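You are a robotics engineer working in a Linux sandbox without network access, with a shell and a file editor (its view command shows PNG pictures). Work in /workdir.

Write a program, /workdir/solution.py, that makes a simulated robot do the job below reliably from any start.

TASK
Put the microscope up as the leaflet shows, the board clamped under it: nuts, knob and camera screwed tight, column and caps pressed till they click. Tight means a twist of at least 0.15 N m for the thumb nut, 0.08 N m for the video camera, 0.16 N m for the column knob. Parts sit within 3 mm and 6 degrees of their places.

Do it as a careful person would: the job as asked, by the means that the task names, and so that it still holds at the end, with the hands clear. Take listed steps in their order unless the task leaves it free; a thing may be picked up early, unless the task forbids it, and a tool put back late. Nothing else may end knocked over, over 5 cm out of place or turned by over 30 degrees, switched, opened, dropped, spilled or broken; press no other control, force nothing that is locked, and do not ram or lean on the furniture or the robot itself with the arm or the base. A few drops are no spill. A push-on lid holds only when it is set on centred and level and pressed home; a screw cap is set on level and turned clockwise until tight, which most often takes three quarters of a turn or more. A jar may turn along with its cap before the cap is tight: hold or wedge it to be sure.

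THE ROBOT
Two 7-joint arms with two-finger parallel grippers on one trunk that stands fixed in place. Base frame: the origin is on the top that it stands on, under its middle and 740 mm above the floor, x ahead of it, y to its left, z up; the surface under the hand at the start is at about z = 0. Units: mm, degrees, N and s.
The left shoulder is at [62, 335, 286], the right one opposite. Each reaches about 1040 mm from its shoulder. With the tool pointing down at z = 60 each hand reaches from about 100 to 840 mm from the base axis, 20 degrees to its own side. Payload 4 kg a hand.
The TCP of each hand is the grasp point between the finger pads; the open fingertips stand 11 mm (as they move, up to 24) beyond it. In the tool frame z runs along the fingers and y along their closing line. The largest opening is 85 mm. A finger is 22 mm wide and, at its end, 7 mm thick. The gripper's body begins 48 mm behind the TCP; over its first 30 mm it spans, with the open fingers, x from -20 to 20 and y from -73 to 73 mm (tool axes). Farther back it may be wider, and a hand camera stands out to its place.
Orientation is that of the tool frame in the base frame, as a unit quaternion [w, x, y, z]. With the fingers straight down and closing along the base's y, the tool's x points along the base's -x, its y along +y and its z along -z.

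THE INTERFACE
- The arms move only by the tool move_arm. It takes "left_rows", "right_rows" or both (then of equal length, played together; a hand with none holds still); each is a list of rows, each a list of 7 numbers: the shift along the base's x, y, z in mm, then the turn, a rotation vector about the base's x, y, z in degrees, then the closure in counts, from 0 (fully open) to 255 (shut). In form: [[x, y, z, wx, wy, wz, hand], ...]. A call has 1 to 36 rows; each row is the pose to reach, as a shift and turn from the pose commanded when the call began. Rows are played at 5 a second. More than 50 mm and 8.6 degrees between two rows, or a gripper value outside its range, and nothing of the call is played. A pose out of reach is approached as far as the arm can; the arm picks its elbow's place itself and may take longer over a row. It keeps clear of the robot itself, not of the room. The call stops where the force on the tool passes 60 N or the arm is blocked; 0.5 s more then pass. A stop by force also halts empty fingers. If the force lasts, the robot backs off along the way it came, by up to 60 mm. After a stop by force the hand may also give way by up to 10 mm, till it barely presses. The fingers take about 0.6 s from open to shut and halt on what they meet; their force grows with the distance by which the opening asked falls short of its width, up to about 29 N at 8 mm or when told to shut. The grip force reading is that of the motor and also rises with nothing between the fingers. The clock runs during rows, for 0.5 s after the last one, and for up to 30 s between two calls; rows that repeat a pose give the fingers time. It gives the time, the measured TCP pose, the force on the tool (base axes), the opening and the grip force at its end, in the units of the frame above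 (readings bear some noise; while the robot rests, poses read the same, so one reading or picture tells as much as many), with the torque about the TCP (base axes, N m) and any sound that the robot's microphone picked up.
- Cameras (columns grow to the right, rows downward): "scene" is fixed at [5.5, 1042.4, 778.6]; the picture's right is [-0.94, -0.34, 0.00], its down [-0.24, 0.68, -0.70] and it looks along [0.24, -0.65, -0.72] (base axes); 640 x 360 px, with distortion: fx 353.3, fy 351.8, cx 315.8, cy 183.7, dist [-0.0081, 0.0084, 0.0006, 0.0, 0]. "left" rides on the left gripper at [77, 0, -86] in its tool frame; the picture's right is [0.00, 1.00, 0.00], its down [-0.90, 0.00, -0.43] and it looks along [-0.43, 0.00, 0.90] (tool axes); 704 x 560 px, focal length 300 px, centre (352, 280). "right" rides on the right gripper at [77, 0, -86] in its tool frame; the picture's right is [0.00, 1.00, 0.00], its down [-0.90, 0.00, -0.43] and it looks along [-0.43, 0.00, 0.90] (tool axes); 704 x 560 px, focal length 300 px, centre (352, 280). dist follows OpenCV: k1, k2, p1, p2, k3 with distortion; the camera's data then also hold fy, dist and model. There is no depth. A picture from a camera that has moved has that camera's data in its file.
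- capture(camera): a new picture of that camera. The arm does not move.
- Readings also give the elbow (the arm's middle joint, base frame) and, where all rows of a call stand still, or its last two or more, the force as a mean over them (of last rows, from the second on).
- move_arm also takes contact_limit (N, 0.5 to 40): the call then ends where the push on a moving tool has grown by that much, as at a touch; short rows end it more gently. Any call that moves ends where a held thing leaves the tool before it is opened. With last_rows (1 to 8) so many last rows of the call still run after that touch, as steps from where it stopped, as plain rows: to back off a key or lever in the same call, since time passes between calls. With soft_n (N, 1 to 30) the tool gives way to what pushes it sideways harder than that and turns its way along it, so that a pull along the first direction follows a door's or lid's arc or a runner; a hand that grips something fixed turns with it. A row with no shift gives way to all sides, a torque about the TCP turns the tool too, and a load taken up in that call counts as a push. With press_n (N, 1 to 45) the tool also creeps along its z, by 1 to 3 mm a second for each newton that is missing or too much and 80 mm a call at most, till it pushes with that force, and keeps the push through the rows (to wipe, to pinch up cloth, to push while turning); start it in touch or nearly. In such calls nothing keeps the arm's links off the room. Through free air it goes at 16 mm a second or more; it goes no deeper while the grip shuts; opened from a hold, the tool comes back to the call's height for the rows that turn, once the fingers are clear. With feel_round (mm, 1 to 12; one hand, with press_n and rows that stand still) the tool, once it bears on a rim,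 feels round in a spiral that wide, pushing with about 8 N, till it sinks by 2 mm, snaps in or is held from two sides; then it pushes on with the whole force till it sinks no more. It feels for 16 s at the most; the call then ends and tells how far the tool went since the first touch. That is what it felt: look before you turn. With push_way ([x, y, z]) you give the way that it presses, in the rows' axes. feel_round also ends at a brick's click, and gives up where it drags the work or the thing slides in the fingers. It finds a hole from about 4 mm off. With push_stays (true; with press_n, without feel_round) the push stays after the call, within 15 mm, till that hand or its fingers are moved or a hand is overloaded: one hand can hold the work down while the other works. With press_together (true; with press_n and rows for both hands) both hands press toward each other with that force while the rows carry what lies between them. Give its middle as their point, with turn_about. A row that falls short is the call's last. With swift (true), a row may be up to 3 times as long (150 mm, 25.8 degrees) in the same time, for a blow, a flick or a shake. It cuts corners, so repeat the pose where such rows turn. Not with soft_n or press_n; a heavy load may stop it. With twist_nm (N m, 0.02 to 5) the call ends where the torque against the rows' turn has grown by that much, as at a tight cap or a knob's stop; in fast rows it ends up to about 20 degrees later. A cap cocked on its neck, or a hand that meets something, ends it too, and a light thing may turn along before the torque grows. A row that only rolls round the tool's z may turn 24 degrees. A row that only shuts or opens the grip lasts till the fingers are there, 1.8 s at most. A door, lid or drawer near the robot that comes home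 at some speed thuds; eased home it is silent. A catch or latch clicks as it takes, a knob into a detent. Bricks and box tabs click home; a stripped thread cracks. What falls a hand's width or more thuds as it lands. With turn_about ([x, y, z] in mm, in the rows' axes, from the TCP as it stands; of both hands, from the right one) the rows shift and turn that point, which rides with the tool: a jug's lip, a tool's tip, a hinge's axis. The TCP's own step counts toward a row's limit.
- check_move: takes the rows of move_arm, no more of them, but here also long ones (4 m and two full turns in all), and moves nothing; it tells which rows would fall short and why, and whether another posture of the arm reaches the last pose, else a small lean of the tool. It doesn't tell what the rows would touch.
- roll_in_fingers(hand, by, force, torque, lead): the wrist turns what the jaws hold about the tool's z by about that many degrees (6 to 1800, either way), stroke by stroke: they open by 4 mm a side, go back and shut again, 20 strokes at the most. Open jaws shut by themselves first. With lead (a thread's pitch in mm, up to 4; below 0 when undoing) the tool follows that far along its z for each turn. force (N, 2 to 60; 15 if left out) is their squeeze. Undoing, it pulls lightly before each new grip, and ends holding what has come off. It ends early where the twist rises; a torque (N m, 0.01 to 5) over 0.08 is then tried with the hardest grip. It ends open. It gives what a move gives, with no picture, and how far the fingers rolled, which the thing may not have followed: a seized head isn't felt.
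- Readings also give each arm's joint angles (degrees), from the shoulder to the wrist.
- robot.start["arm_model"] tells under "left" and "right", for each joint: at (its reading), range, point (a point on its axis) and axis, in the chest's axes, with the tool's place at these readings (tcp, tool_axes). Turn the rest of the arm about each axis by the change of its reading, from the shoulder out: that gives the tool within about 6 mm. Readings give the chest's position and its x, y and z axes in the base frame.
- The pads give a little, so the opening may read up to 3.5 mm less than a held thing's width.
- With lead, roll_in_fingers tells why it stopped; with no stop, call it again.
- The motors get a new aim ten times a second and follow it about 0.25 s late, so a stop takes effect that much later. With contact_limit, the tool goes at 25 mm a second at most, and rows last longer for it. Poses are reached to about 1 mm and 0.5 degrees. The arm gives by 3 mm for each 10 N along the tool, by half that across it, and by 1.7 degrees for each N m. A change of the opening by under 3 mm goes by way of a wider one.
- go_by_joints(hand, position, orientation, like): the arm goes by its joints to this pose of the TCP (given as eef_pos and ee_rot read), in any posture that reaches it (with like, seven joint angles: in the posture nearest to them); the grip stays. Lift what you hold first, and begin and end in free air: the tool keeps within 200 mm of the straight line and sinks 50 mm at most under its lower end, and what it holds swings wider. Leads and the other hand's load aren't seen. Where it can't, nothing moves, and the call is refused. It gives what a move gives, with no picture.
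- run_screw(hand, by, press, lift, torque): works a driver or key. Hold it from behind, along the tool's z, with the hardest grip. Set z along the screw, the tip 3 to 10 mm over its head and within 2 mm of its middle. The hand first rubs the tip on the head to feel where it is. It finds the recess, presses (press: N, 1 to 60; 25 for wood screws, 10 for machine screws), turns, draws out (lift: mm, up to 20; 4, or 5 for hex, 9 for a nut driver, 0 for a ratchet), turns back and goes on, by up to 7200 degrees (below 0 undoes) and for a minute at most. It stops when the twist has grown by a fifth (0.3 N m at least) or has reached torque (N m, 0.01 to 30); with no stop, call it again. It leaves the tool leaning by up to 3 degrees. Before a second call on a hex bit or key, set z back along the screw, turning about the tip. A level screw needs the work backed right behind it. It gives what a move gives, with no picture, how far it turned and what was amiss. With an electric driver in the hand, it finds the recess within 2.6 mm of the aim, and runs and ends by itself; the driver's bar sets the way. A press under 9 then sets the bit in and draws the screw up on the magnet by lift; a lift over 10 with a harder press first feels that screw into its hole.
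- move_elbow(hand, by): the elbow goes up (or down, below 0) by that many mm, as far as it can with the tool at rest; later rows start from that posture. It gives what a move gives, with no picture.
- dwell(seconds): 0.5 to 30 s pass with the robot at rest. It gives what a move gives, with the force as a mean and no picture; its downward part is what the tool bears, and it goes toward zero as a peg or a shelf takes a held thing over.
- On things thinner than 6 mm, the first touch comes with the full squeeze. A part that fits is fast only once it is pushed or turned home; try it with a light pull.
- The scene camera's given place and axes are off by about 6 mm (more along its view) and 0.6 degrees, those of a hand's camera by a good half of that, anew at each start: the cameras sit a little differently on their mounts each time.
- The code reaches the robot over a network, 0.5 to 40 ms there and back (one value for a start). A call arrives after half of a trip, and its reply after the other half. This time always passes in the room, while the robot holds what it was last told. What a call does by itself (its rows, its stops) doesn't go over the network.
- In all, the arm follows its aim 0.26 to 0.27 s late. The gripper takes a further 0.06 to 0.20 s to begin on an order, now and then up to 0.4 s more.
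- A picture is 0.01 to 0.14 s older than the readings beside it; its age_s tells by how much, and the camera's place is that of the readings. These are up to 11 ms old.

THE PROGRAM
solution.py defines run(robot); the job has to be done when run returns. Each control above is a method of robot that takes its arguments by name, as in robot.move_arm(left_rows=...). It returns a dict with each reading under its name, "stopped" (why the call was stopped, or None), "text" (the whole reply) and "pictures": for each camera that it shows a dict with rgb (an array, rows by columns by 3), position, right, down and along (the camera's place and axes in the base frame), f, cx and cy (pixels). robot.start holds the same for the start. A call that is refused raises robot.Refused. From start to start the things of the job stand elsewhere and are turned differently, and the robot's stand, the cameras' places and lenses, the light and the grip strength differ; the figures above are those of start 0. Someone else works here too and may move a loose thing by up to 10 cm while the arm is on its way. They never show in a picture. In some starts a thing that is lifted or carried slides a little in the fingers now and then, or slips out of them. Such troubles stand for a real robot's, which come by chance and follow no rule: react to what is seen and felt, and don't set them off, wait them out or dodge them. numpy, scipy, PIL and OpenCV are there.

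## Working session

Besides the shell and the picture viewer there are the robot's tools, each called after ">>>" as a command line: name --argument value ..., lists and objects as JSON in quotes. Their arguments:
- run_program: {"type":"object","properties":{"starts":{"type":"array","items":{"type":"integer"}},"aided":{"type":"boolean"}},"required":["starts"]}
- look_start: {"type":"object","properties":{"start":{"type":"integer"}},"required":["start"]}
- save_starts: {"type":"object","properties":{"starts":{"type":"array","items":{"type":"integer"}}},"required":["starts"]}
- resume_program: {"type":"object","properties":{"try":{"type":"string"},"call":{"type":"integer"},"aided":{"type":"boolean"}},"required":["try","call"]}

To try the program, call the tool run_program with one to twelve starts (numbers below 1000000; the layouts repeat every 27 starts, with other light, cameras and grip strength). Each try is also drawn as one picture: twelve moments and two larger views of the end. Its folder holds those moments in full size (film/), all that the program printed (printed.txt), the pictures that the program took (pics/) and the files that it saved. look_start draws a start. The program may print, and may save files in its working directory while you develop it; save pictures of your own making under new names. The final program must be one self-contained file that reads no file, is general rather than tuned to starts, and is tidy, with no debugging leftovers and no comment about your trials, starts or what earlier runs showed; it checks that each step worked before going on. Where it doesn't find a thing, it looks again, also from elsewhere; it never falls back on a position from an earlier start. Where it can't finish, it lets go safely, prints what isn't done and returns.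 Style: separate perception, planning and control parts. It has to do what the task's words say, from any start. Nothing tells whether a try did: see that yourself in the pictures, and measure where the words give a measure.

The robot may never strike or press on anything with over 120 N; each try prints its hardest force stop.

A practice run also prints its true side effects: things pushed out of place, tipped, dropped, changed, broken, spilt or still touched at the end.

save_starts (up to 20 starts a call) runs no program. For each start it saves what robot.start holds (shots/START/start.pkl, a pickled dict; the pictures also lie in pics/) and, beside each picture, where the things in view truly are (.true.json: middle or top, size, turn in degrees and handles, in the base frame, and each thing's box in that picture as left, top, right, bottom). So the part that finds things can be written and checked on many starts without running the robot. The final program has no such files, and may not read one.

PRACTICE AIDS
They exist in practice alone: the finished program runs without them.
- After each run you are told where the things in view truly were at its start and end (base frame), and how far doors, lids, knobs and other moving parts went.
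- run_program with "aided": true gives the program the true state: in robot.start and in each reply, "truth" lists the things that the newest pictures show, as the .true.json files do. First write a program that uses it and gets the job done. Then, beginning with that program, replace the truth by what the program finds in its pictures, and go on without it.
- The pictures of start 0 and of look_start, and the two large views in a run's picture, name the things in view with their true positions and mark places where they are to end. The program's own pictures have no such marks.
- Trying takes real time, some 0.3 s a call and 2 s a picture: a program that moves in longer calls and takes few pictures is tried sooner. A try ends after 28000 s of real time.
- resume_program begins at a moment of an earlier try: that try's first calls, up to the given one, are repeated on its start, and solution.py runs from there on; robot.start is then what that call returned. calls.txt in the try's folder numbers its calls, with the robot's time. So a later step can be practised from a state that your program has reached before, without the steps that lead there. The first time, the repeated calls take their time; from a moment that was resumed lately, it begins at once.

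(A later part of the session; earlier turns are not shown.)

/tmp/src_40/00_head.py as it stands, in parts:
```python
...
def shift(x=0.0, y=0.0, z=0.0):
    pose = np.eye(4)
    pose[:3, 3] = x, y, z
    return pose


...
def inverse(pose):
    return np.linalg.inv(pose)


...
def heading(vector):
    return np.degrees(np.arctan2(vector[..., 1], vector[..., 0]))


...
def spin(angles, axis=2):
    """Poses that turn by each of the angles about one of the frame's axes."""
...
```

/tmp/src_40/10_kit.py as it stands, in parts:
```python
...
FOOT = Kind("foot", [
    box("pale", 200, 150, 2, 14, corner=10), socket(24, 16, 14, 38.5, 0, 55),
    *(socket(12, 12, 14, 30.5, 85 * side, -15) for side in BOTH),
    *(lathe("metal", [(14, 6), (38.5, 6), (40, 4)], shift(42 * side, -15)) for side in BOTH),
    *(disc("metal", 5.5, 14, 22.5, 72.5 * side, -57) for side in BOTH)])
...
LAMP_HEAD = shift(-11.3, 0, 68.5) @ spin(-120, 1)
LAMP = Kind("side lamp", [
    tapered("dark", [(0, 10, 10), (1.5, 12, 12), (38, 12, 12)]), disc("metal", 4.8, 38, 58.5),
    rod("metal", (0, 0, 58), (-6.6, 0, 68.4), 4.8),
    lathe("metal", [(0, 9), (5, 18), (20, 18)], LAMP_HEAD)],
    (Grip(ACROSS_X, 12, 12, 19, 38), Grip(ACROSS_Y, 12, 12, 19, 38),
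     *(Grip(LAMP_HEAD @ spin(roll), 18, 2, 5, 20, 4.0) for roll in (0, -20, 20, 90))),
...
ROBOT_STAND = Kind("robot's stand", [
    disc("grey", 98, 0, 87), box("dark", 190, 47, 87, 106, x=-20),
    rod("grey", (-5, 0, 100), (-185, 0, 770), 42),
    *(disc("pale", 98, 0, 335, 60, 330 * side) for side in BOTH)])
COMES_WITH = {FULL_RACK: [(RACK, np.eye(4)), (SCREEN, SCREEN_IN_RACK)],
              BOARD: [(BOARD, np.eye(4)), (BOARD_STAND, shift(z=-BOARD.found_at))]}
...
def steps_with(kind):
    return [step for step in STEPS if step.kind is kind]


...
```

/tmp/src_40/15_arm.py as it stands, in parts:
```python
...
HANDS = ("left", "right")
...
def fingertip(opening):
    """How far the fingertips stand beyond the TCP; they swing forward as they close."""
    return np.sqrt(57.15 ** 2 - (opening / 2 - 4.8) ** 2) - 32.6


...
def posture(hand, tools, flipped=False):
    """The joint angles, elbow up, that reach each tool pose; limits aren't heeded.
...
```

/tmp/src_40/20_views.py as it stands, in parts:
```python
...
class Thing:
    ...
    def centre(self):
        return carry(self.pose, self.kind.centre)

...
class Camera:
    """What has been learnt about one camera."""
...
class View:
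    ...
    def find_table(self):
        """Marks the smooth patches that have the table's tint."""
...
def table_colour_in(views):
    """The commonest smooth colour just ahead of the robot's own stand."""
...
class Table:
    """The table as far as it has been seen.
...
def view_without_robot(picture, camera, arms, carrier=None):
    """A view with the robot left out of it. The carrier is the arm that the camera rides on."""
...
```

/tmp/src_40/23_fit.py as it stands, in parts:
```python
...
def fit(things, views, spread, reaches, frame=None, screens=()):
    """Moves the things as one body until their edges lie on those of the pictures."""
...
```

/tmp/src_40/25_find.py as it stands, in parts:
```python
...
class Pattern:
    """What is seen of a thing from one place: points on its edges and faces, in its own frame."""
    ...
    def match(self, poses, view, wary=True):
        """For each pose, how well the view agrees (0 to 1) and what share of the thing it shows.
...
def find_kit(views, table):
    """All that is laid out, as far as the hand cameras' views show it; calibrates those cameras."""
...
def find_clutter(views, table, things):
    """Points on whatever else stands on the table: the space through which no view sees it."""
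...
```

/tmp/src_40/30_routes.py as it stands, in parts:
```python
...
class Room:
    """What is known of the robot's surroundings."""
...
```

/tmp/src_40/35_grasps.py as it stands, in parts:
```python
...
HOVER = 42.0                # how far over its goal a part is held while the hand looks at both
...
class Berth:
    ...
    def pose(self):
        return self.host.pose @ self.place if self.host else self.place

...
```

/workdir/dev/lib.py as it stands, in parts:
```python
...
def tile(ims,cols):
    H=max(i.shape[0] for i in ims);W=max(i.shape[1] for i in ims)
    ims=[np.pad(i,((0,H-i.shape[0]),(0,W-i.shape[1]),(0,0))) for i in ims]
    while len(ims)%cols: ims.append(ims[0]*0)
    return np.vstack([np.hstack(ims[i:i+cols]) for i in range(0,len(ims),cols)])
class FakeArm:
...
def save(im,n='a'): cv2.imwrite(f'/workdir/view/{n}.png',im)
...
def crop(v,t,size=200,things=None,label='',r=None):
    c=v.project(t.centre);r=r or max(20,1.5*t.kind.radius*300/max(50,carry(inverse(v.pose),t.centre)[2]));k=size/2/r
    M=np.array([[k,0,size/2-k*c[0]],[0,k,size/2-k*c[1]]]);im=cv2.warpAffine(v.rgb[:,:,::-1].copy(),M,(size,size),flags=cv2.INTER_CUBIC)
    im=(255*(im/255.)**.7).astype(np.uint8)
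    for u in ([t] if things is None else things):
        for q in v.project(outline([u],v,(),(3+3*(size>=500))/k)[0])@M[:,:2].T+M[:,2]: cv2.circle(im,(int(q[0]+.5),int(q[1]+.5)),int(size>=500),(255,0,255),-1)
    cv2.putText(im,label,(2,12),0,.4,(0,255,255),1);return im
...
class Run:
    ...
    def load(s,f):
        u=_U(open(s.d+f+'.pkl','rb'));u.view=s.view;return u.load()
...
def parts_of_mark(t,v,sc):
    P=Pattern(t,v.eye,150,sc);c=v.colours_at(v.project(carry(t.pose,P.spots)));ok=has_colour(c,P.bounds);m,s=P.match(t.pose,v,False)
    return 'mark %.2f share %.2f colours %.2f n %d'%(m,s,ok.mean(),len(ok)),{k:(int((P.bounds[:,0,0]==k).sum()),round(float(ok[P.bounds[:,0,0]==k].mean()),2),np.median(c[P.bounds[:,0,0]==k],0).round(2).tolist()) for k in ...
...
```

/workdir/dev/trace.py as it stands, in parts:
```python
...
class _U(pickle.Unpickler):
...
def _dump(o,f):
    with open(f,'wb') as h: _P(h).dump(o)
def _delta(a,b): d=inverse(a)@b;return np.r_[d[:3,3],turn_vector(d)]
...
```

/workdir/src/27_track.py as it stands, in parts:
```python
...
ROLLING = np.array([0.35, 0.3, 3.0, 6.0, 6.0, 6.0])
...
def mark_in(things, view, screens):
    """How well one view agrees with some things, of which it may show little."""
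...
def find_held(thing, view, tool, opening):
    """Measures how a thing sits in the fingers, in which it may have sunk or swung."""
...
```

View /workdir/view/a.png

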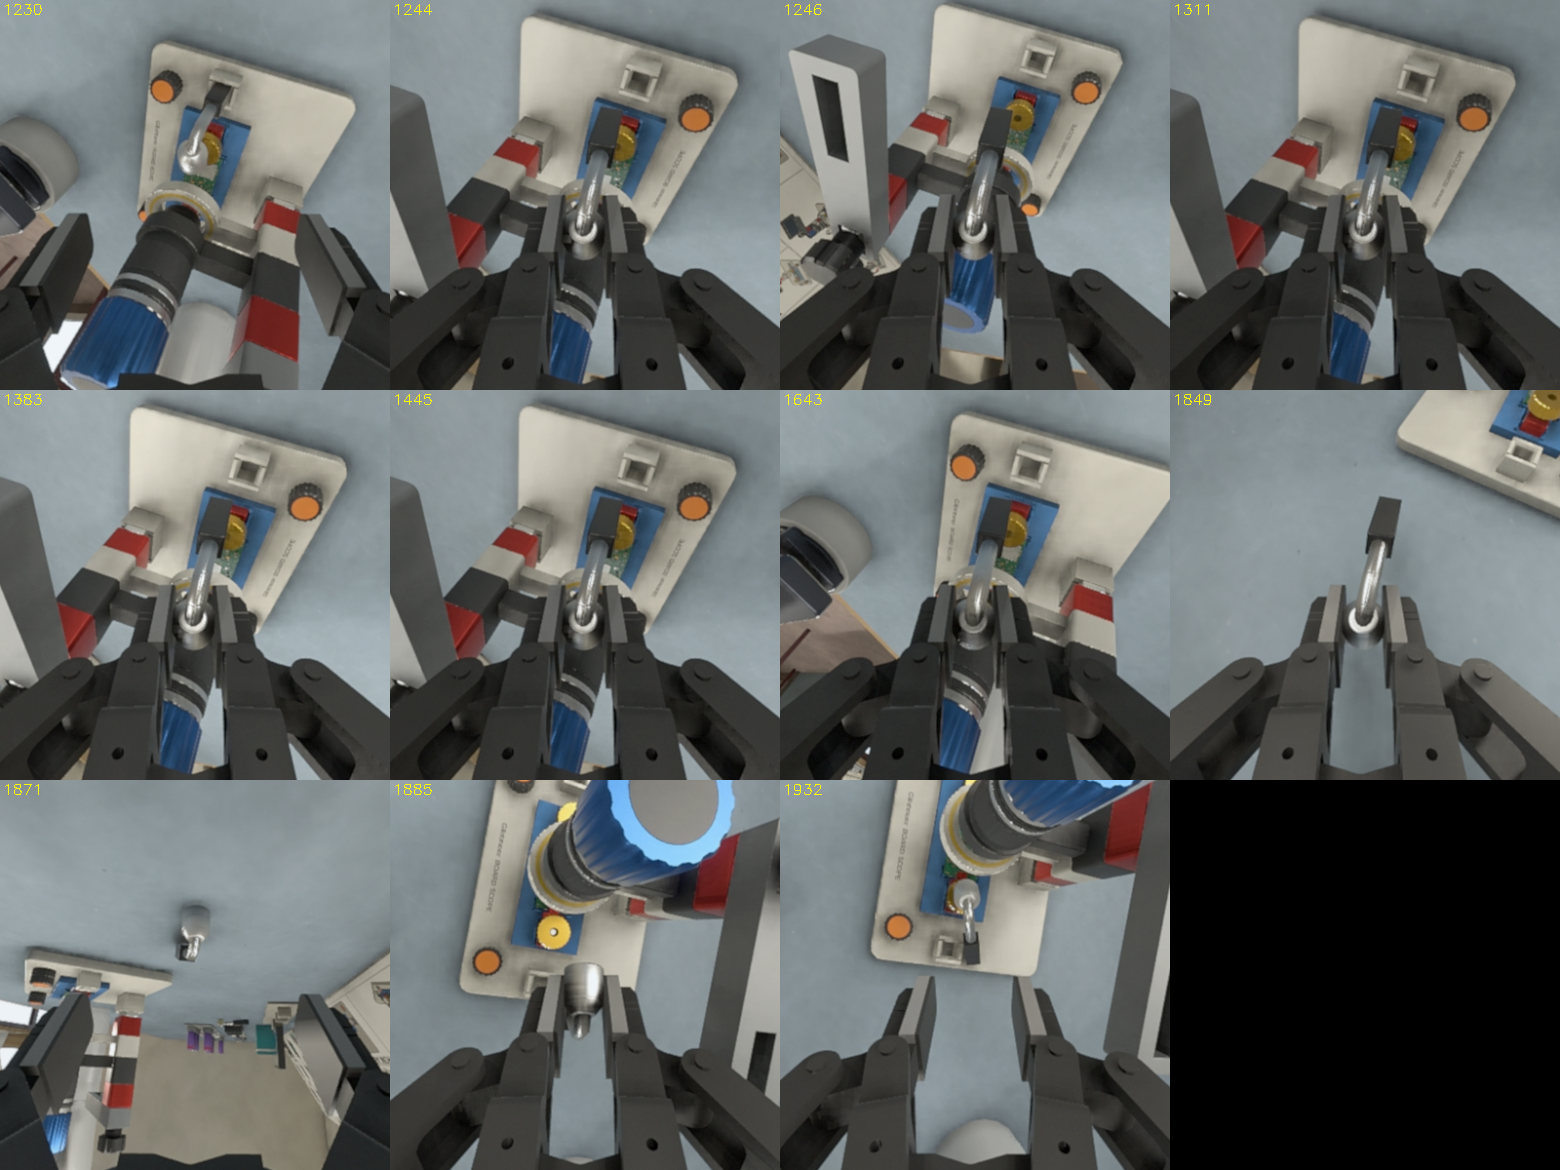

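```bash
cd /workdir; sed -n '/^class Camera/,/^class Table/p' src/20_views.py; cat src/23_fit.py; grep -n "MOUNT\|^PARKED" src/*.py; sed -n '/^class Pattern/,/^class Finder/p' src/25_find.py
```

```text
class Camera:
    """What has been learnt about one camera."""
    error: np.ndarray = field(default_factory=lambda: np.zeros(7))  # shift, turn, focus in %
    mount: np.ndarray = None        # a hand camera's given place, in the tool frame
    table_colour: np.ndarray = None
    calibrated: bool = False


def tint(log_colours):
    return log_colours - log_colours.mean(-1, keepdims=True)


class View:
    """A picture with its camera's place, its edges and the parts that the robot covers."""

    def __init__(self, picture, camera):
        self.camera, self.rgb = camera, np.ascontiguousarray(picture["rgb"], np.uint8)
        self.given = shift(*picture["position"])
        axes = np.array([picture["right"], picture["down"], picture["along"]]).T
        self.given[:3, :3] = Rotation.from_matrix(axes).as_matrix()
        self.given_focus = np.array([picture["f"], picture.get("fy", picture["f"])])
        self.middle = np.array([picture["cx"], picture["cy"]]) - 0.5
        self.free = np.zeros(self.rgb.shape[:2], np.uint8)
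        self.free[3:-3, 3:-3] = 1
        if "dist" in picture:
            lens = np.diag([*self.given_focus, 1.0])
            lens[:2, 2] = self.middle
            self.rgb, self.free = (cv2.undistort(image, lens, np.array(picture["dist"], float))
                                   for image in (self.rgb, self.free))
        self.sight = self.free * np.uint16(9000)    # how far each pixel sees, for all the robot
        self.edges, self.ridges, self.smooth = self.edge_maps()
        self.table, self.table_colour = np.zeros_like(self.smooth), camera.table_colour
        self.apply_calibration()

    def apply_calibration(self):
        self.pose = moved(self.given, self.camera.error[:6])
        self.eye, self.back = self.pose[:3, 3], inverse(self.pose)
        self.focus = self.given_focus * (1 + self.camera.error[6] / 100)

    def log_colours(self):
        return cv2.log(cv2.GaussianBlur(self.rgb.astype(np.float32), (0, 0), 0.8) + 12)

    def edge_maps(self):
        """Each pixel's edge (strength times cosine and sine of twice the normal's angle), and
        where the picture is smooth."""
        image = self.log_colours()
        across, down = (cv2.Sobel(image, -1, *order, scale=1 / 8) for order in ((1, 0), (0, 1)))
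        doubled = np.dstack([cv2.transform(product, np.full((1, 3), 1 / 3))
                             for product in (across * across - down * down, 2 * across * down)])
        doubled = cv2.GaussianBlur(doubled, (0, 0), 0.8)
        energy = cv2.magnitude(doubled[..., 0], doubled[..., 1]) + 1e-9
        strength = np.clip((np.sqrt(energy) - 0.012) / 0.03, 0, 1)
        crest = np.where(doubled[..., 0] > 0, cv2.dilate(energy, np.ones((1, 3))),
                         cv2.dilate(energy, np.ones((3, 1))))
        return ((doubled * (127 * strength / energy)[..., None]).astype(np.int8),
                (energy >= crest) & (strength > 0.5), strength < 0.1)

    def project(self, points):
        local = carry(self.back, points)
        pixels = local[..., :2] / np.maximum(local[..., 2:], 1.0) * self.focus + self.middle
        return np.clip(pixels, -9000, 9000)

    def rays(self, pixels):
        own = np.c_[(pixels - self.middle) / self.focus, np.ones(len(pixels))]
        return own @ self.pose[:3, :3].T

    def on_level(self, pixels, height=0.0):
        """Where the pixels' rays meet a level plane; far away for those that miss it."""
        rays, eye = self.rays(pixels), self.eye
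        return eye + rays * ((height - eye[2]) / np.minimum(rays[:, 2], -1e-3))[:, None]

    def at(self, image, pixels):
        columns = np.clip(pixels[..., 0] + 0.5, 0, image.shape[1] - 1).astype(int)
        return image[np.clip(pixels[..., 1] + 0.5, 0, image.shape[0] - 1).astype(int), columns]

    def colours_at(self, pixels):
        """Brightness, redness and blueness in each row, as logarithms of ratios to the table's."""
        logs = np.log(self.at(self.rgb, pixels) + np.float32(12))
        return (logs - self.table_colour) @ COLOUR_AXES

    def agrees(self, pixels, bounds):
        """Which pixels have a colour within their bounds; glare passes for any bright colour."""
        glare = (self.at(self.rgb, pixels).max(-1) > 250) & (bounds[..., 1, 0] > 0.6)
        return glare | has_colour(self.colours_at(pixels), bounds)

    def shows(self, points):
        return self.at(self.sight, self.project(points)) > length(points - self.eye)

    def mask_of(self, corners, border):
        """The part of the picture that a convex body covers."""
        mask, ahead = np.zeros_like(self.free), corners[carry(self.back, corners)[:, 2] > 15]
        if len(ahead):
            outline = cv2.convexHull(self.project(ahead).round().astype(np.int32))
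            cv2.fillConvexPoly(mask, outline, 1)
            cv2.polylines(mask, [outline], True, 1, border)
        return mask

    def cover(self, corners, border, distance):
        """Notes that a convex part of the robot stands at a distance."""
        covered = self.mask_of(corners, border) > 0
        self.free[covered] = 0
        self.sight[covered] = np.minimum(self.sight[covered], max(0, int(distance)))

    def cover_balls(self, balls):
        pose = self.pose
        for *middle, radius in balls:
            way = middle - pose[:3, 3]
            if way @ pose[:3, 2] > radius:
                first = unit(np.cross(way, pose[:3, 0]))
                axes = np.array([first, unit(np.cross(way, first))])
                self.cover(middle + circle(2.1 * radius, 12) @ axes, 1, length(way) - radius)

    def patches(self):
        """The picture's smooth patches as labels, and some of their pixels with their colours."""
        smooth = cv2.erode(self.smooth * self.free, np.ones((3, 3), np.uint8))
        labels = cv2.connectedComponents(smooth, connectivity=4)[1]
        unclipped = self.rgb[::3, ::3].min(-1) < 225
        pixels = 3 * np.argwhere((labels[::3, ::3] > 0) & unclipped)[:, ::-1]
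        return labels, pixels, self.at(self.log_colours(), pixels)

    def find_table(self):
        """Marks the smooth patches that have the table's tint."""
        labels, pixels, colours = self.patches()
        off, owners = colours - self.camera.table_colour, self.at(labels, pixels)
        alike = ((length(tint(off)) < 0.075) & (np.abs(off.mean(1)) < 0.8)
                 & (length(self.on_level(pixels)) < 1800))
        hits, sizes = (np.bincount(owners, weights, labels.max() + 1) for weights in (alike, None))
        is_table = (hits > 0.3 * sizes) & (hits > 12)
        self.table, self.table_colour = is_table[labels], self.camera.table_colour
        if is_table[owners].sum() > 500:
            self.table_colour = np.median(colours[is_table[owners]], 0)

    def table_points(self):
        broad = cv2.morphologyEx(self.table.view(np.uint8), cv2.MORPH_OPEN, np.ones((7, 7)))
        points = self.on_level(3 * np.argwhere(broad[::3, ::3])[:, ::-1])
        points = points[length(points - self.eye) < 2.2 * self.eye[2], :2]
        return points[thinned(points, 8.0)]


def table_colour_in(views):
    """The commonest smooth colour just ahead of the robot's own stand."""
    colours, weights = [], []
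    for view in views:
        _, pixels, seen = view.patches()
        places = view.on_level(pixels)[:, :2]
        kept = thinned(places, 25.0)
        colours.append(seen[kept])
        weights.append(np.exp(-length((places[kept] - (200, 0)) / (220, 500)) ** 2))
    weights = np.concatenate(weights)
    kept = np.argsort(-weights)[:1000]
    colours, weights = np.concatenate(colours)[kept], weights[kept]
    alike = length(tint(colours[:, None] - colours)) < 0.04
    return np.median(colours[alike[np.argmax(alike @ weights)]], 0)


class Table:


# How far a guess may be off: shifts along a frame's axes, then turns about them.
ON_TABLE = np.array([20.0, 20.0, 0.05, 0.05, 0.05, 20.0])
LEANING = np.array([20.0, 20.0, 1.0, 4.0, 4.0, 20.0])
ANYHOW = np.full(6, 20.0)
CAMERA_SPREAD = np.array([4.0, 4.0, 5.0, 0.4, 0.4, 0.4, 0.7])


def unhidden(points, eye, screens):
    """Which points have none of the screening things between them and the eye."""
    seen = np.ones(len(points), bool)
    for screen in screens:
        rays, way = unit(points[seen] - eye), screen.centre - eye
        if (way @ way - (rays @ way) ** 2 < screen.kind.radius ** 2).any():
            seen[seen] = ~screen.hides(eye, points[seen])
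    return seen


def drawn_edges(thing, eye):
    """The samples, in the thing's frame, of the edges that a drawing from the eye would have."""
    points, _, first, second = thing.kind.edges.transpose(1, 0, 2)
    rays = points - carry(inverse(thing.pose), eye)
    one, other = np.sum(rays * first, 1) < 0, np.sum(rays * second, 1) < 0
    return thing.kind.edges[(one != other) | (one & other & (np.sum(first * second, 1) < 0.8))]


def outline(things, view, screens=(), spacing=2.5):
    """Points on the things' edges that the view shows, and the edges' directions there."""
    edges = [(thing.pose, drawn_edges(thing, view.eye)) for thing in things]
    points = np.concatenate([carry(pose, own[:, 0]) for pose, own in edges])
    ways = np.concatenate([own[:, 1] @ pose[:3, :3].T for pose, own in edges])
    kept = np.flatnonzero(view.shows(points))
    kept = kept[unhidden(points[kept], view.eye, [*things, *screens])]
    kept = kept[thinned(view.project(points[kept]), spacing)]
    return points[kept], ways[kept]


def edge_offsets(things, view, reach, screens):
    """Seeks the picture's edge within so many pixels of each point of the outline.

    Gives the points, the pixels that each crosses its edge by for a mm's shift along each axis,
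    how many pixels it should cross, and a weight."""
    points, ways = outline(things, view, screens)
    if not len(points):
        return points, points, np.zeros(0), np.zeros(0)
    pixels = view.project(points)
    along = unit(view.project(points + 0.1 * ways) - pixels)
    across, steps = along[:, ::-1] * (1, -1), np.arange(-reach - 1, reach + 1.1, 0.5)
    lines = pixels[:, None] + steps[:, None] * across[:, None]
    samples = [cv2.remap(view.rgb, np.float32(lines + k * along[:, None]), None, cv2.INTER_LINEAR)
               for k in (-1, 0, 1)]
    profiles = np.sqrt(np.mean(samples, 0, np.float32) + 4)
    slopes = cv2.GaussianBlur(length(profiles[:, 2:] - profiles[:, :-2]), (5, 1), 1)
    before, middle, after, steps = slopes[:, :-2], slopes[:, 1:-1], slopes[:, 2:], steps[2:-2]
    peaks = (middle > before) & (middle >= after)
    best = np.arange(len(points)), (peaks * middle * np.exp(-1.5 * (steps / reach) ** 2)).argmax(1)
    before, middle, after = before[best], middle[best], after[best]
    finer = np.clip(0.25 * (before - after) / np.minimum(before - 2 * middle + after, -1e-6), -1, 1)
    rates = np.sum((view.project(points[:, None] + 0.1 * np.eye(3)) - pixels[:, None])
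                   * across[:, None], 2) / 0.1
    return points, rates, steps[best[1]] + finer, peaks[best] * np.minimum(middle / 0.6, 1) ** 2


def motion_rates(points, rates, frame):
    """How many pixels the points cross their edges by for each unit of a step in a frame."""
    turning = np.radians(np.cross(points - frame[:3, 3], rates))
    return np.c_[rates @ frame[:3, :3], turning @ frame[:3, :3]]


def robust_step(rows, offsets, weights, gone, spread, reach):
    """The step that best explains the offsets; stray ones count for little."""
    stiffness, trust = 3.0 / spread ** 2, weights
    for _ in range(5):
        step = np.linalg.solve(rows.T @ (rows * trust[:, None]) + np.diag(stiffness),
                               rows.T @ (trust * offsets) - stiffness * gone)
        trust = weights / (1 + ((offsets - rows @ step) * 3.5 / reach) ** 2) ** 2
    return step


def fit(things, views, spread, reaches, frame=None, screens=()):
    """Moves the things as one body until their edges lie on those of the pictures."""
    frame = shift(*things[0].centre) if frame is None else frame
    guesses, gone = [thing.pose for thing in things], np.zeros(6)
    for reach in reaches:
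        found = [edge_offsets(things, view, reach, screens) for view in views]
        points, rates, offsets, weights = (np.concatenate(part) for part in zip(*found))
        rows = motion_rates(points, rates, frame @ shift(*gone[:3]))
        gone += robust_step(rows, offsets, weights, gone, spread, reach)
        for thing, guess in zip(things, guesses):
            thing.pose = moved(frame, gone) @ inverse(frame) @ guess


def calibrate(camera, views, things):
    """Finds how a camera sits on its mount, from things on the table that its views show."""
    things = [Thing(thing.kind, thing.pose) for thing in things
              if sum(view.shows(thing.centre) for view in views) >= 3]
    if len(things) < 2:
        return
    spread = np.concatenate([CAMERA_SPREAD] + [ON_TABLE] * len(things))
    for reach in (9, 6, 4, 3, 2, 2):
        found = []
        for (k, thing), view in itertools.product(enumerate(things), views):
            if view.shows(thing.centre):
                points, rates, offsets, weights = edge_offsets([thing], view, reach, ())
                rows, axis = np.zeros((len(points), len(spread))), view.pose[:3, 2]
                rows[:, :6] = -motion_rates(points, rates, view.pose)
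                rows[:, 6] = -(rates @ axis) * ((points - view.eye) @ axis) / 100
                rows[:, 7 + 6 * k:13 + 6 * k] = motion_rates(points, rates, shift(*thing.centre))
                found.append((rows, offsets, weights))
        gone = np.r_[camera.error, np.zeros(6 * len(things))]
        step = robust_step(*(np.concatenate(part) for part in zip(*found)), gone, spread, reach)
        camera.error = camera.error + step[:7]
        for view in views:
            view.apply_calibration()
        for thing, own in zip(things, step[7:].reshape(-1, 6)):
            thing.pose = shift(*own[:3]) @ turned_about(thing.centre, own[3:]) @ thing.pose
    camera.calibrated = True
src/30_routes.py:13:PARKED = np.array([[swing, 0.0, 0.0, 80.0, 0.0, 100.0, 0.0] for swing in (-110, -135, -160)])
class Pattern:
    """What is seen of a thing from one place: points on its edges and faces, in its own frame."""

    def __init__(self, thing, eye, count, screens=()):
        edges = drawn_edges(thing, eye)
        edges = edges[some_of(np.arange(len(edges)), 2 * count)]
        own = np.flatnonzero(unhidden(carry(thing.pose, edges[:, 0]), eye, [thing]))
        bare = own[unhidden(carry(thing.pose, edges[own, 0]), eye, screens)]
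        self.edges, self.share = edges[some_of(bare, count)], len(bare) / max(len(own), 1)
        points, normals, colours = thing.kind.skin
        facing = np.sum(unit(carry(inverse(thing.pose), eye) - points) * normals, 1)
        inner = np.flatnonzero((facing > 0.3) & thing.kind.off_edges)
        inner = some_of(inner, 2 * count)
        inner = some_of(inner[unhidden(carry(thing.pose, points[inner]), eye, [thing, *screens])],
                        count)
        self.spots = points[inner]
        self.bounds = np.array([COLOURS[colour] for colour in colours[inner]]).reshape(-1, 2, 3)

    def match(self, poses, view, wary=True):
        """For each pose, how well the view agrees (0 to 1) and what share of the thing it shows.

        If wary, nothing that looks like the table counts."""
        pixels = view.project(carry(poses, self.edges[:, 0]))
        along = unit(view.project(carry(poses, self.edges[:, 0] + self.edges[:, 1])) - pixels)
        distance = length(poses[..., :3, 3] - view.eye)[..., None]
        found, shown = view.at(view.edges, pixels) / 127, view.at(view.sight, pixels) > distance
        alike = (found[..., 0] * (along[..., 1] ** 2 - along[..., 0] ** 2)
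                 - found[..., 1] * 2 * along[..., 0] * along[..., 1])
        edges = np.sum(shown * np.clip(alike, 0, 1) ** 2, -1) / (shown.sum(-1) + 1)
        pixels = view.project(carry(poses, self.spots))
        right = view.agrees(pixels, self.bounds) & ~(wary & view.at(view.table, pixels))
        free = view.at(view.sight, pixels) > distance
        colours = np.sum(free * right, -1) / (free.sum(-1) + 0.5)
        return edges * colours, self.share * shown.sum(-1) / max(len(self.edges), 1)

    def sifted(self, poses, view):
        """Those poses in which a few of the spots mostly have their colour."""
        for spots in (slice(0, None, 9), slice(4, None, 5)):
            pixels = view.project(carry(poses, self.spots[spots]))
            right = view.agrees(pixels, self.bounds[spots]) & ~view.at(view.table, pixels)
            free = view.at(view.free, pixels)
            poses = poses[np.sum(right * free, 1) > 0.6 * free.sum(1)]
        return poses

    def merit(self, poses, view):
        agreement, share = self.match(poses, view)
        return agreement * np.minimum(share / 0.7, 1.0)


def edge_pixels(view, region):
    """Pixels on the ridges of edges, each twice: with either normal and the colour on that side."""
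    rows, columns = np.nonzero(view.ridges & region & (view.free > 0))
    pixels, found = np.c_[columns, rows], view.edges[rows, columns].astype(float)
    normals = spin(heading(found) / 2)[:, :2, 0]
    pixels, normals = np.vstack([pixels, pixels]), np.vstack([normals, -normals])
    return [np.float32(part) for part in (pixels, normals, view.colours_at(pixels + 2.2 * normals))]


def anchors(thing, count):
    """Places round a resting thing's outline from above: a point, the way inward and the colour."""
    eye = thing.centre + 1e5 * Z
    points, ways, first, second = (thing.kind.edges @ thing.pose[:3, :3].T).transpose(1, 0, 2)
    points = points + thing.pose[:3, 3]
    rim = np.flatnonzero(((first[:, 2] > 0.05) != (second[:, 2] > 0.05))
                         & (np.abs(ways[:, 2]) < 0.2))
    rim = rim[unhidden(points[rim], eye, [thing])]
    inward = unit(np.cross(ways[rim], Z))
    inward *= -np.sign(np.sum(inward * (first + second)[rim], 1))[:, None]
    outer = unhidden((points[rim] - 2 * inward) * (1, 1, 0), eye, [thing])
    chosen = some_of(np.flatnonzero(outer)[np.argsort(heading(points[rim][outer] - thing.centre))],
                     count + 1)[:count]
    nearest = cKDTree(thing.points).query(points[rim][chosen] + 2 * inward[chosen])[1]
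    return list(zip(points[rim][chosen], inward[chosen], thing.kind.skin[2][nearest]))


def apart(poses, merits, kind, count):
    """The indices of the best poses that differ from each other by more than a fit would mend."""
    places, left, chosen = carry(poses, [kind.centre])[:, 0], merits.copy(), []
    while len(chosen) < count and left.max(initial=0) > 0.1:
        chosen.append(left.argmax())
        alike = (poses[chosen[-1]] @ kind.likenesses)[:, :3, :3].reshape(-1, 9)
        aligned = (poses[:, :3, :3].reshape(-1, 9) @ alike.T).max(1) > 2.7
        left[aligned & (length(places - places[chosen[-1]]) < 10)] = 0
    return chosen


def better_half(marks):
    marks = np.sort(marks)
    return marks[(len(marks) - 1) // 2:].sum() / (len(marks) // 2 + 1.2)


def agreement(thing, views, screens=()):
    """How well the better half of the views that show a thing agree with it; None without any."""
    marks = []
    for view in views:
        if view.shows(thing.points[::7]).mean() > 0.3:
            mark, share = Pattern(thing, view.eye, 80, screens).match(thing.pose, view)
            if share > 0.35:
                marks.append(mark)
    return better_half(marks) if marks else None


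def overlap(one, other, filled=True):
    """Whether two things, their holes filled or not, would take up much of the same space."""
    if length(one.centre - other.centre) > one.kind.radius + other.kind.radius:
        return False
    for a, b in ((one, other), (other, one)):
        points = carry(inverse(b.pose) @ a.pose, a.kind.skin[0][::3] - a.kind.skin[1][::3])
        inside = [solid.depth_of(points, filled) > 1 for solid in b.kind.solids]
        if np.any(inside, 0).mean() > 0.12:
            return True
    return False


class Finder:
```

```bash
cd /workdir; sed -n '/^def view_without_robot/,/^def \|^class /p' src/20_views.py | head -40; grep -n "CAMERA" src/*.py | head; sed -n '/^COLOURS/,/^}/p' src/00_head.py
cat > dev/clean.py <<'E'
exec(open('/workdir/dev/lib.py').read())
MT=shift(77,0,-86);MT[:3,:3]=Rotation.from_matrix(np.array([[0,1,0],[-.9016,0,-.4326],[-.4326,0,.9016]]).T).as_matrix()
class Clean:
    def __init__(s,name):
        s.d=f'/workdir/runs/{name}/pics/';s.cams={n:Camera() for n in('scene',*HANDS)}
        s.names={int(os.path.basename(f).split('_')[0]):os.path.basename(f)[:-5] for f in glob.glob(s.d+'*.json')};s.name=name
    def view(s,n,opening=85.,flipped=False):
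        f=s.names[n] if isinstance(n,int) else n;h=f.split('_')[1];p=json.load(open(s.d+f+'.json'));p['rgb']=cv2.imread(s.d+f+'.png')[:,:,::-1]
        arm=None
        if h!='scene':
            g=shift(*p['position']);g[:3,:3]=Rotation.from_matrix(np.array([p['right'],p['down'],p['along']]).T).as_matrix();tool=g@inverse(MT)
            arm=FakeArm(h,(posture(h,tool,flipped),tool,opening))
        v=view_without_robot(p,s.cams[h],[arm] if arm else [],arm);v.arm=arm;v.name=h
        if s.cams[h].table_colour is None: s.cams[h].table_colour=table_colour_in([v])
        v.find_table();return v
    def survey(s,upto):
        f=f'/tmp/sv_{s.name}.pkl'
        if os.path.exists(f):
            s.room,s.cams=_U(open(f,'rb')).load();return s.room
        first=[s.view('000_'+n) for n in ('scene','left','right')]
        views=[s.view(n) for n in sorted(s.names) if 0<n<=upto];table=Table(first+views);room=Room(table,[Thing(ROBOT_STAND,np.eye(4))])
        for thing in find_kit(views,table):
            room.things+=[Thing(k,thing.pose@pl) for k,pl in COMES_WITH.get(thing.kind,[(thing.kind,np.eye(4))])]
        room.clutter,room.surveyed=find_clutter(views,table,room.things),True;s.room=room;_dump((room,s.cams),f);return room
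E
ls runs/040_start1032/pics | sort -n | head -60 | grep png | tr '\n' ' '
(time python -c "
exec(open('dev/clean.py').read());r=Clean('040_start1029').survey(67);print([(t.kind.name,t.centre.round()) for t in r.things])") > /tmp/o1 2>&1 &
sleep 1; grep -n "capture" runs/040_start1032/calls.txt | head -24 | tr '\n' ' '
```

```text
def view_without_robot(picture, camera, arms, carrier=None):
    """A view with the robot left out of it. The carrier is the arm that the camera rides on."""
    view = View(picture, camera)
    if carrier:
        if camera.mount is None:
            camera.mount = inverse(carrier.pose) @ view.given
        view.given = carrier.pose @ camera.mount
        view.apply_calibration()
    for arm in arms:
        view.cover_balls(link_balls(arm.hand, arm.joints) if arm is carrier
                         else whole_arm_balls(arm.hand, arm.joints))
    if carrier:
        for solid in gripper_solids(round(carrier.opening)):
            view.cover(carry(carrier.pose, solid.rings.reshape(-1, 3)),
                       7 if camera.calibrated else 30, 0)
    for solid in ROBOT_STAND.solids:
        rings = np.linspace(solid.rings[0], solid.rings[-1], int(solid.half[2] / 30) + 2)
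        for corners in np.hstack([rings[:-1], rings[1:]]):
            view.cover(corners, 9, length(corners - view.eye).min())
    return view
src/23_fit.py:7:CAMERA_SPREAD = np.array([4.0, 4.0, 5.0, 0.4, 0.4, 0.4, 0.7])
src/23_fit.py:100:    spread = np.concatenate([CAMERA_SPREAD] + [ON_TABLE] * len(things))
000_left.png 000_right.png 000_scene.png 012_right.png 014_right.png 017_right.png 019_right.png 022_right.png 024_right.png 026_right.png 029_right.png 035_right.png 037_right.png 039_right.png 042_right.png 055_left.png 057_left.png 060_left.png 062_left.png 065_left.png 071_left.png 073_left.png 075_left.png 077_left.png 090_right.png 103_right.png 115_right.png 118_right.png 129_right.png 143_right.png 9:9 22.0 s capture 11:11 24.7 s capture 13:13 27.4 s capture 15:15 30.2 s capture 17:17 32.9 s capture 19:19 36.0 s capture 21:21 37.9 s capture 23:23 40.4 s capture 27:27 53.3 s capture 29:29 55.2 s capture 31:31 56.9 s capture 33:33 58.8 s capture 42:42 80.8 s capture 44:44 83.6 s capture 46:46 86.4 s capture 48:48 89.3 s capture 50:50 92.0 s capture 54:54 105.1 s capture 56:56 106.9 s capture 58:58 108.6 s capture 60:60 110.3 s capture 70:70 162.5 s capture 81:81 180.0 s capture 92:92 195.1 s capture 
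```

```bash
cd /workdir; cat > /tmp/t1.py <<'E'
exec(open('dev/clean.py').read())
C=Clean('040_start1032');r=C.survey(77);print(C.cams['left'].error)
foot=[t for t in r.things if t.kind is FOOT][0]
ims=[]
for n,k in ((1244,0),(1311,0),(1445,0),(1643,1),(1885,0)):
    v=C.view(n,17.);st=steps_with(LAMP)[k]
    t=Thing(LAMP,shift(z=st.travel+HOVER)@foot.pose@st.place);p0=t.pose
    print(n,'tool in part',(inverse(p0)@v.arm.pose)[:3].round(2).tolist())
    ims.append(crop(v,t,300,label='exp %d'%n))
    print(find_held(t,v,v.arm.pose,17.),_delta(p0,t.pose),parts_of_mark(t,v,()))
    # wide search
    frame=v.arm.pose@shift(z=fingertip(17.)-7);frame=frame@spin(heading(frame[2,[2,0]]),1)
    H=LAMP_HEAD
    poses=np.array([frame@shift(z=-d)@spin(s,1)@inverse(frame)@p0@H@spin(ro)@inverse(H) for d in range(-2,8) for s in range(-30,31,2) for ro in range(-30,31,3)])
    m=Pattern(Thing(LAMP,p0),v.eye,100).match(poses,v,wary=False);b=np.argsort(-m[0]*np.sqrt(m[1]))[:3]
    T=[Thing(LAMP,p) for p in poses[b]]
    for u in T: fit([u],[v],ROLLING,(7,5,3,2,2),frame);print('  ',_delta(p0,u.pose),parts_of_mark(u,v,()))
    u=max(T,key=lambda u:mark_in([u],v,()));ims.append(crop(v,t,300,things=[u],label='roll'))
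save(tile(ims[::2]+ims[1::2],5))
E
time python /tmp/t1.py; cat /tmp/o1; grep -n -A14 "^COLOURS\|^COLOUR_" src/*.py | head -40
```

```text
[ 1.38 -3.13 -2.05  0.   -0.47 -0.05  0.04]
1244 tool in part [[0.94, 0.17, -0.28, -19.04], [0.24, -0.94, 0.24, -2.35], [-0.22, -0.29, -0.93, 71.04]]
False [-0.  0. -0.  0. -0. -0.] ('mark 0.14 share 0.85 colours 0.55 n 150', {-2.5: (65, 0.37, [-0.96, 0.1, -0.08]), -1.0: (85, 0.68, [-0.43, 0.1, -0.08])})
   [-10.84   7.51  -0.85   4.6   10.52   8.46] ('mark 0.50 share 0.82 colours 0.81 n 150', {-2.5: (65, 0.95, [-1.01, 0.07, -0.05]), -1.0: (85, 0.71, [-0.33, 0.1, -0.07])})
   [-6.19  7.5  -1.08  4.35  5.88  6.83] ('mark 0.45 share 0.81 colours 0.80 n 150', {-2.5: (65, 0.94, [-1.0, 0.08, -0.05]), -1.0: (85, 0.69, [-0.33, 0.1, -0.08])})
   [-10.42   7.54  -0.72   4.61  10.15   8.45] ('mark 0.50 share 0.83 colours 0.81 n 150', {-2.5: (65, 0.95, [-1.01, 0.07, -0.05]), -1.0: (85, 0.71, [-0.34, 0.1, -0.07])})
1311 tool in part [[0.95, 0.16, -0.28, -18.92], [0.23, -0.94, 0.24, -3.76], [-0.22, -0.29, -0.93, 70.44]]
False [-0.  0. -0.  0. -0. -0.] ('mark 0.13 share 0.90 colours 0.65 n 150', {-2.5: (65, 0.52, [-0.99, 0.08, -0.06]), -1.0: (85, 0.74, [-0.3, 0.1, -0.07])})
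   [-6.66  6.23 -2.5   4.57  6.7   3.01] ('mark 0.49 share 0.83 colours 0.80 n 150', {-2.5: (65, 0.95, [-1.0, 0.07, -0.06]), -1.0: (85, 0.68, [-0.33, 0.1, -0.08])})
   [-4.02  5.93 -0.59  4.51  4.08  3.08] ('mark 0.46 share 0.82 colours 0.76 n 150', {-2.5: (65, 0.88, [-1.0, 0.07, -0.06]), -1.0: (85, 0.67, [-0.3, 0.1, -0.07])})
   [-6.68  6.23 -2.49  4.59  6.72  3.  ] ('mark 0.49 share 0.83 colours 0.81 n 150', {-2.5: (65, 0.95, [-1.0, 0.07, -0.06]), -1.0: (85, 0.71, [-0.33, 0.1, -0.08])})
1445 tool in part [[0.95, 0.16, -0.28, -19.32], [0.23, -0.94, 0.24, -4.04], [-0.23, -0.3, -0.93, 70.4]]
False [-0.  0. -0.  0. -0. -0.] ('mark 0.14 share 0.90 colours 0.66 n 150', {-2.5: (65, 0.57, [-0.99, 0.08, -0.06]), -1.0: (85, 0.73, [-0.31, 0.1, -0.08])})
   [-6.94  6.22 -2.14  4.79  7.    2.9 ] ('mark 0.48 share 0.83 colours 0.81 n 150', {-2.5: (65, 0.94, [-0.99, 0.07, -0.05]), -1.0: (85, 0.71, [-0.37, 0.1, -0.07])})
   [-10.85   5.99  -1.07   4.84  10.9    4.25] ('mark 0.52 share 0.81 colours 0.85 n 150', {-2.5: (65, 0.95, [-1.01, 0.07, -0.05]), -1.0: (85, 0.76, [-0.32, 0.09, -0.08])})
   [-6.35  6.1  -1.21  4.81  6.31  3.18] ('mark 0.47 share 0.82 colours 0.78 n 150', {-2.5: (65, 0.92, [-0.99, 0.07, -0.05]), -1.0: (85, 0.67, [-0.34, 0.1, -0.07])})
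1643 tool in part [[0.95, 0.16, -0.28, -18.36], [0.23, -0.94, 0.24, -3.73], [-0.22, -0.29, -0.93, 71.37]]
False [-0.  0.  0. -0.  0. -0.] ('mark 0.15 share 0.89 colours 0.60 n 150', {-2.5: (65, 0.48, [-1.14, 0.07, -0.05]), -1.0: (85, 0.69, [-0.42, 0.1, -0.08])})
   [-3.77  6.05  1.44  4.65  3.78  4.47] ('mark 0.42 share 0.83 colours 0.70 n 150', {-2.5: (65, 0.89, [-1.16, 0.05, -0.03]), -1.0: (85, 0.55, [-0.42, 0.1, -0.06])})
   [-6.21  6.39 -2.18  4.6   6.16  3.51] ('mark 0.43 share 0.83 colours 0.73 n 150', {-2.5: (65, 0.92, [-1.18, 0.05, -0.03]), -1.0: (85, 0.58, [-0.46, 0.1, -0.08])})
   [-3.85  6.06  1.35  4.65  3.73  4.51] ('mark 0.42 share 0.83 colours 0.70 n 150', {-2.5: (65, 0.89, [-1.16, 0.05, -0.03]), -1.0: (85, 0.55, [-0.42, 0.1, -0.06])})
1885 tool in part [[-0.88, -0.17, -0.44, -9.12], [-0.28, 0.94, 0.2, -2.42], [0.38, 0.3, -0.87, 77.0]]
True [-4.06 -0.02 -2.28 -0.94  3.68  2.1 ] ('mark 0.34 share 0.39 colours 0.71 n 140', {-2.5: (13, 0.92, [-0.71, 0.1, -0.09]), -1.0: (127, 0.69, [-0.6, 0.1, -0.09])})
   [-22.75  19.67  -5.76  14.04  18.46  13.47] ('mark 0.22 share 0.69 colours 0.64 n 116', {-2.5: (12, 0.0, [0.01, 0.11, -0.11]), -1.0: (104, 0.71, [-0.44, 0.12, -0.09])})
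   [-22.23  17.57  -6.89  12.01  18.11  14.1 ] ('mark 0.20 share 0.68 colours 0.67 n 106', {-2.5: (12, 0.0, [-0.05, 0.12, -0.13]), -1.0: (94, 0.76, [-0.33, 0.11, -0.09])})
   [ 5.96 29.39  3.13 22.22 -8.69 10.04] ('mark 0.25 share 0.55 colours 0.79 n 136', {-2.5: (13, 0.15, [-0.05, 0.01, -0.01]), -1.0: (123, 0.86, [-0.28, 0.11, -0.1])})
[("robot's stand", array([ 31.,  -0., 194.])), ('leaflet', array([550.,  82., 136.])), ('foot', array([ 312., -136.,    9.])), ('rack', array([ 664., -214.,    6.])), ('screen', array([ 706., -259.,   61.])), ('stage plate', array([158., -26.,   4.])), ('column', array([226., 161.,   8.])), ('screen bracket', array([ 568., -230.,   10.])), ('ring light', array([ 400., -289.,    8.])), ('lens arm', array([ 526., -346.,   11.])), ('logic board', array([ 38., 105.,  14.])), ('board stand', array([ 38., 105.,   3.])), ('zoom lens', array([ 430., -452.,   41.])), ('video camera', array([ 629., -354.,   20.])), ('side lamp', array([493., -62.,   8.])), ('side lamp', array([ 477., -136.,    8.])), ('column spacer', array([ 120., -157.,   12.])), ('column spacer', array([  7., -98.,  12.])), ('board clamp', array([309.,  67.,   5.])), ('board clamp', array([244.,  21.,   5.])), ('column knob', array([441.,  -2.,  14.])), ('thumb nut', array([381., -20.,   7.])), ('thumb nut', array([318., 207.,   7.])), ('dimmer cap', array([ 84., 242.,   8.])), ('dimmer cap', array([96., 51.,  8.]))]

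real	0m38.867s
user	0m40.441s
sys	0m0.232s
src/20_views.py:7:COLOUR_AXES = np.array([(1 / 3, 1 / 3, 1 / 3), (1, -1, 0), (0, -1, 1)]).T
src/20_views.py-8-# The least and the most brightness, redness and blueness of each colour, against the table's.
src/20_views.py:9:COLOURS = {
src/20_views.py-10-    "pale": ((-0.6, 0.04, -0.35), (1.2, 0.22, -0.04)),
src/20_views.py-11-    "cream": ((-0.9, 0.02, -1.0), (1.2, 0.27, -0.03)),
src/20_views.py-12-    "paper": ((-1.6, 0.03, -0.35), (1.2, 0.25, -0.04)),
src/20_views.py-13-    "metal": ((-1.0, 0.02, -0.2), (1.4, 0.17, 0.01)),
src/20_views.py-14-    "grey": ((-1.2, 0.01, -0.13), (0.7, 0.15, 0.02)),
src/20_views.py-15-    "dark": ((-2.5, -0.07, -0.16), (-0.35, 0.17, 0.07)),
src/20_views.py-16-    "glass": ((-1.8, -0.4, -0.12), (0.6, 0.15, 0.5)),
src/20_views.py-17-    "blue": ((-1.6, -0.9, 0.15), (0.4, -0.17, 0.7)),
src/20_views.py-18-    "green": ((-1.0, -0.8, -0.55), (0.3, 0.0, -0.17)),
src/20_views.py-19-    "red": ((-1.9, 0.4, -0.24), (0.3, 1.6, 0.1)),
src/20_views.py-20-    "brass": ((-1.3, 0.05, -1.3), (0.7, 0.42, -0.33)),
src/20_views.py-21-    "orange": ((-0.8, 0.4, -1.3), (0.5, 0.9, -0.33)),
src/20_views.py-22-}
src/20_views.py-23-
real	0m47.469s
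user	0m49.650s
sys	0m0.388s
```

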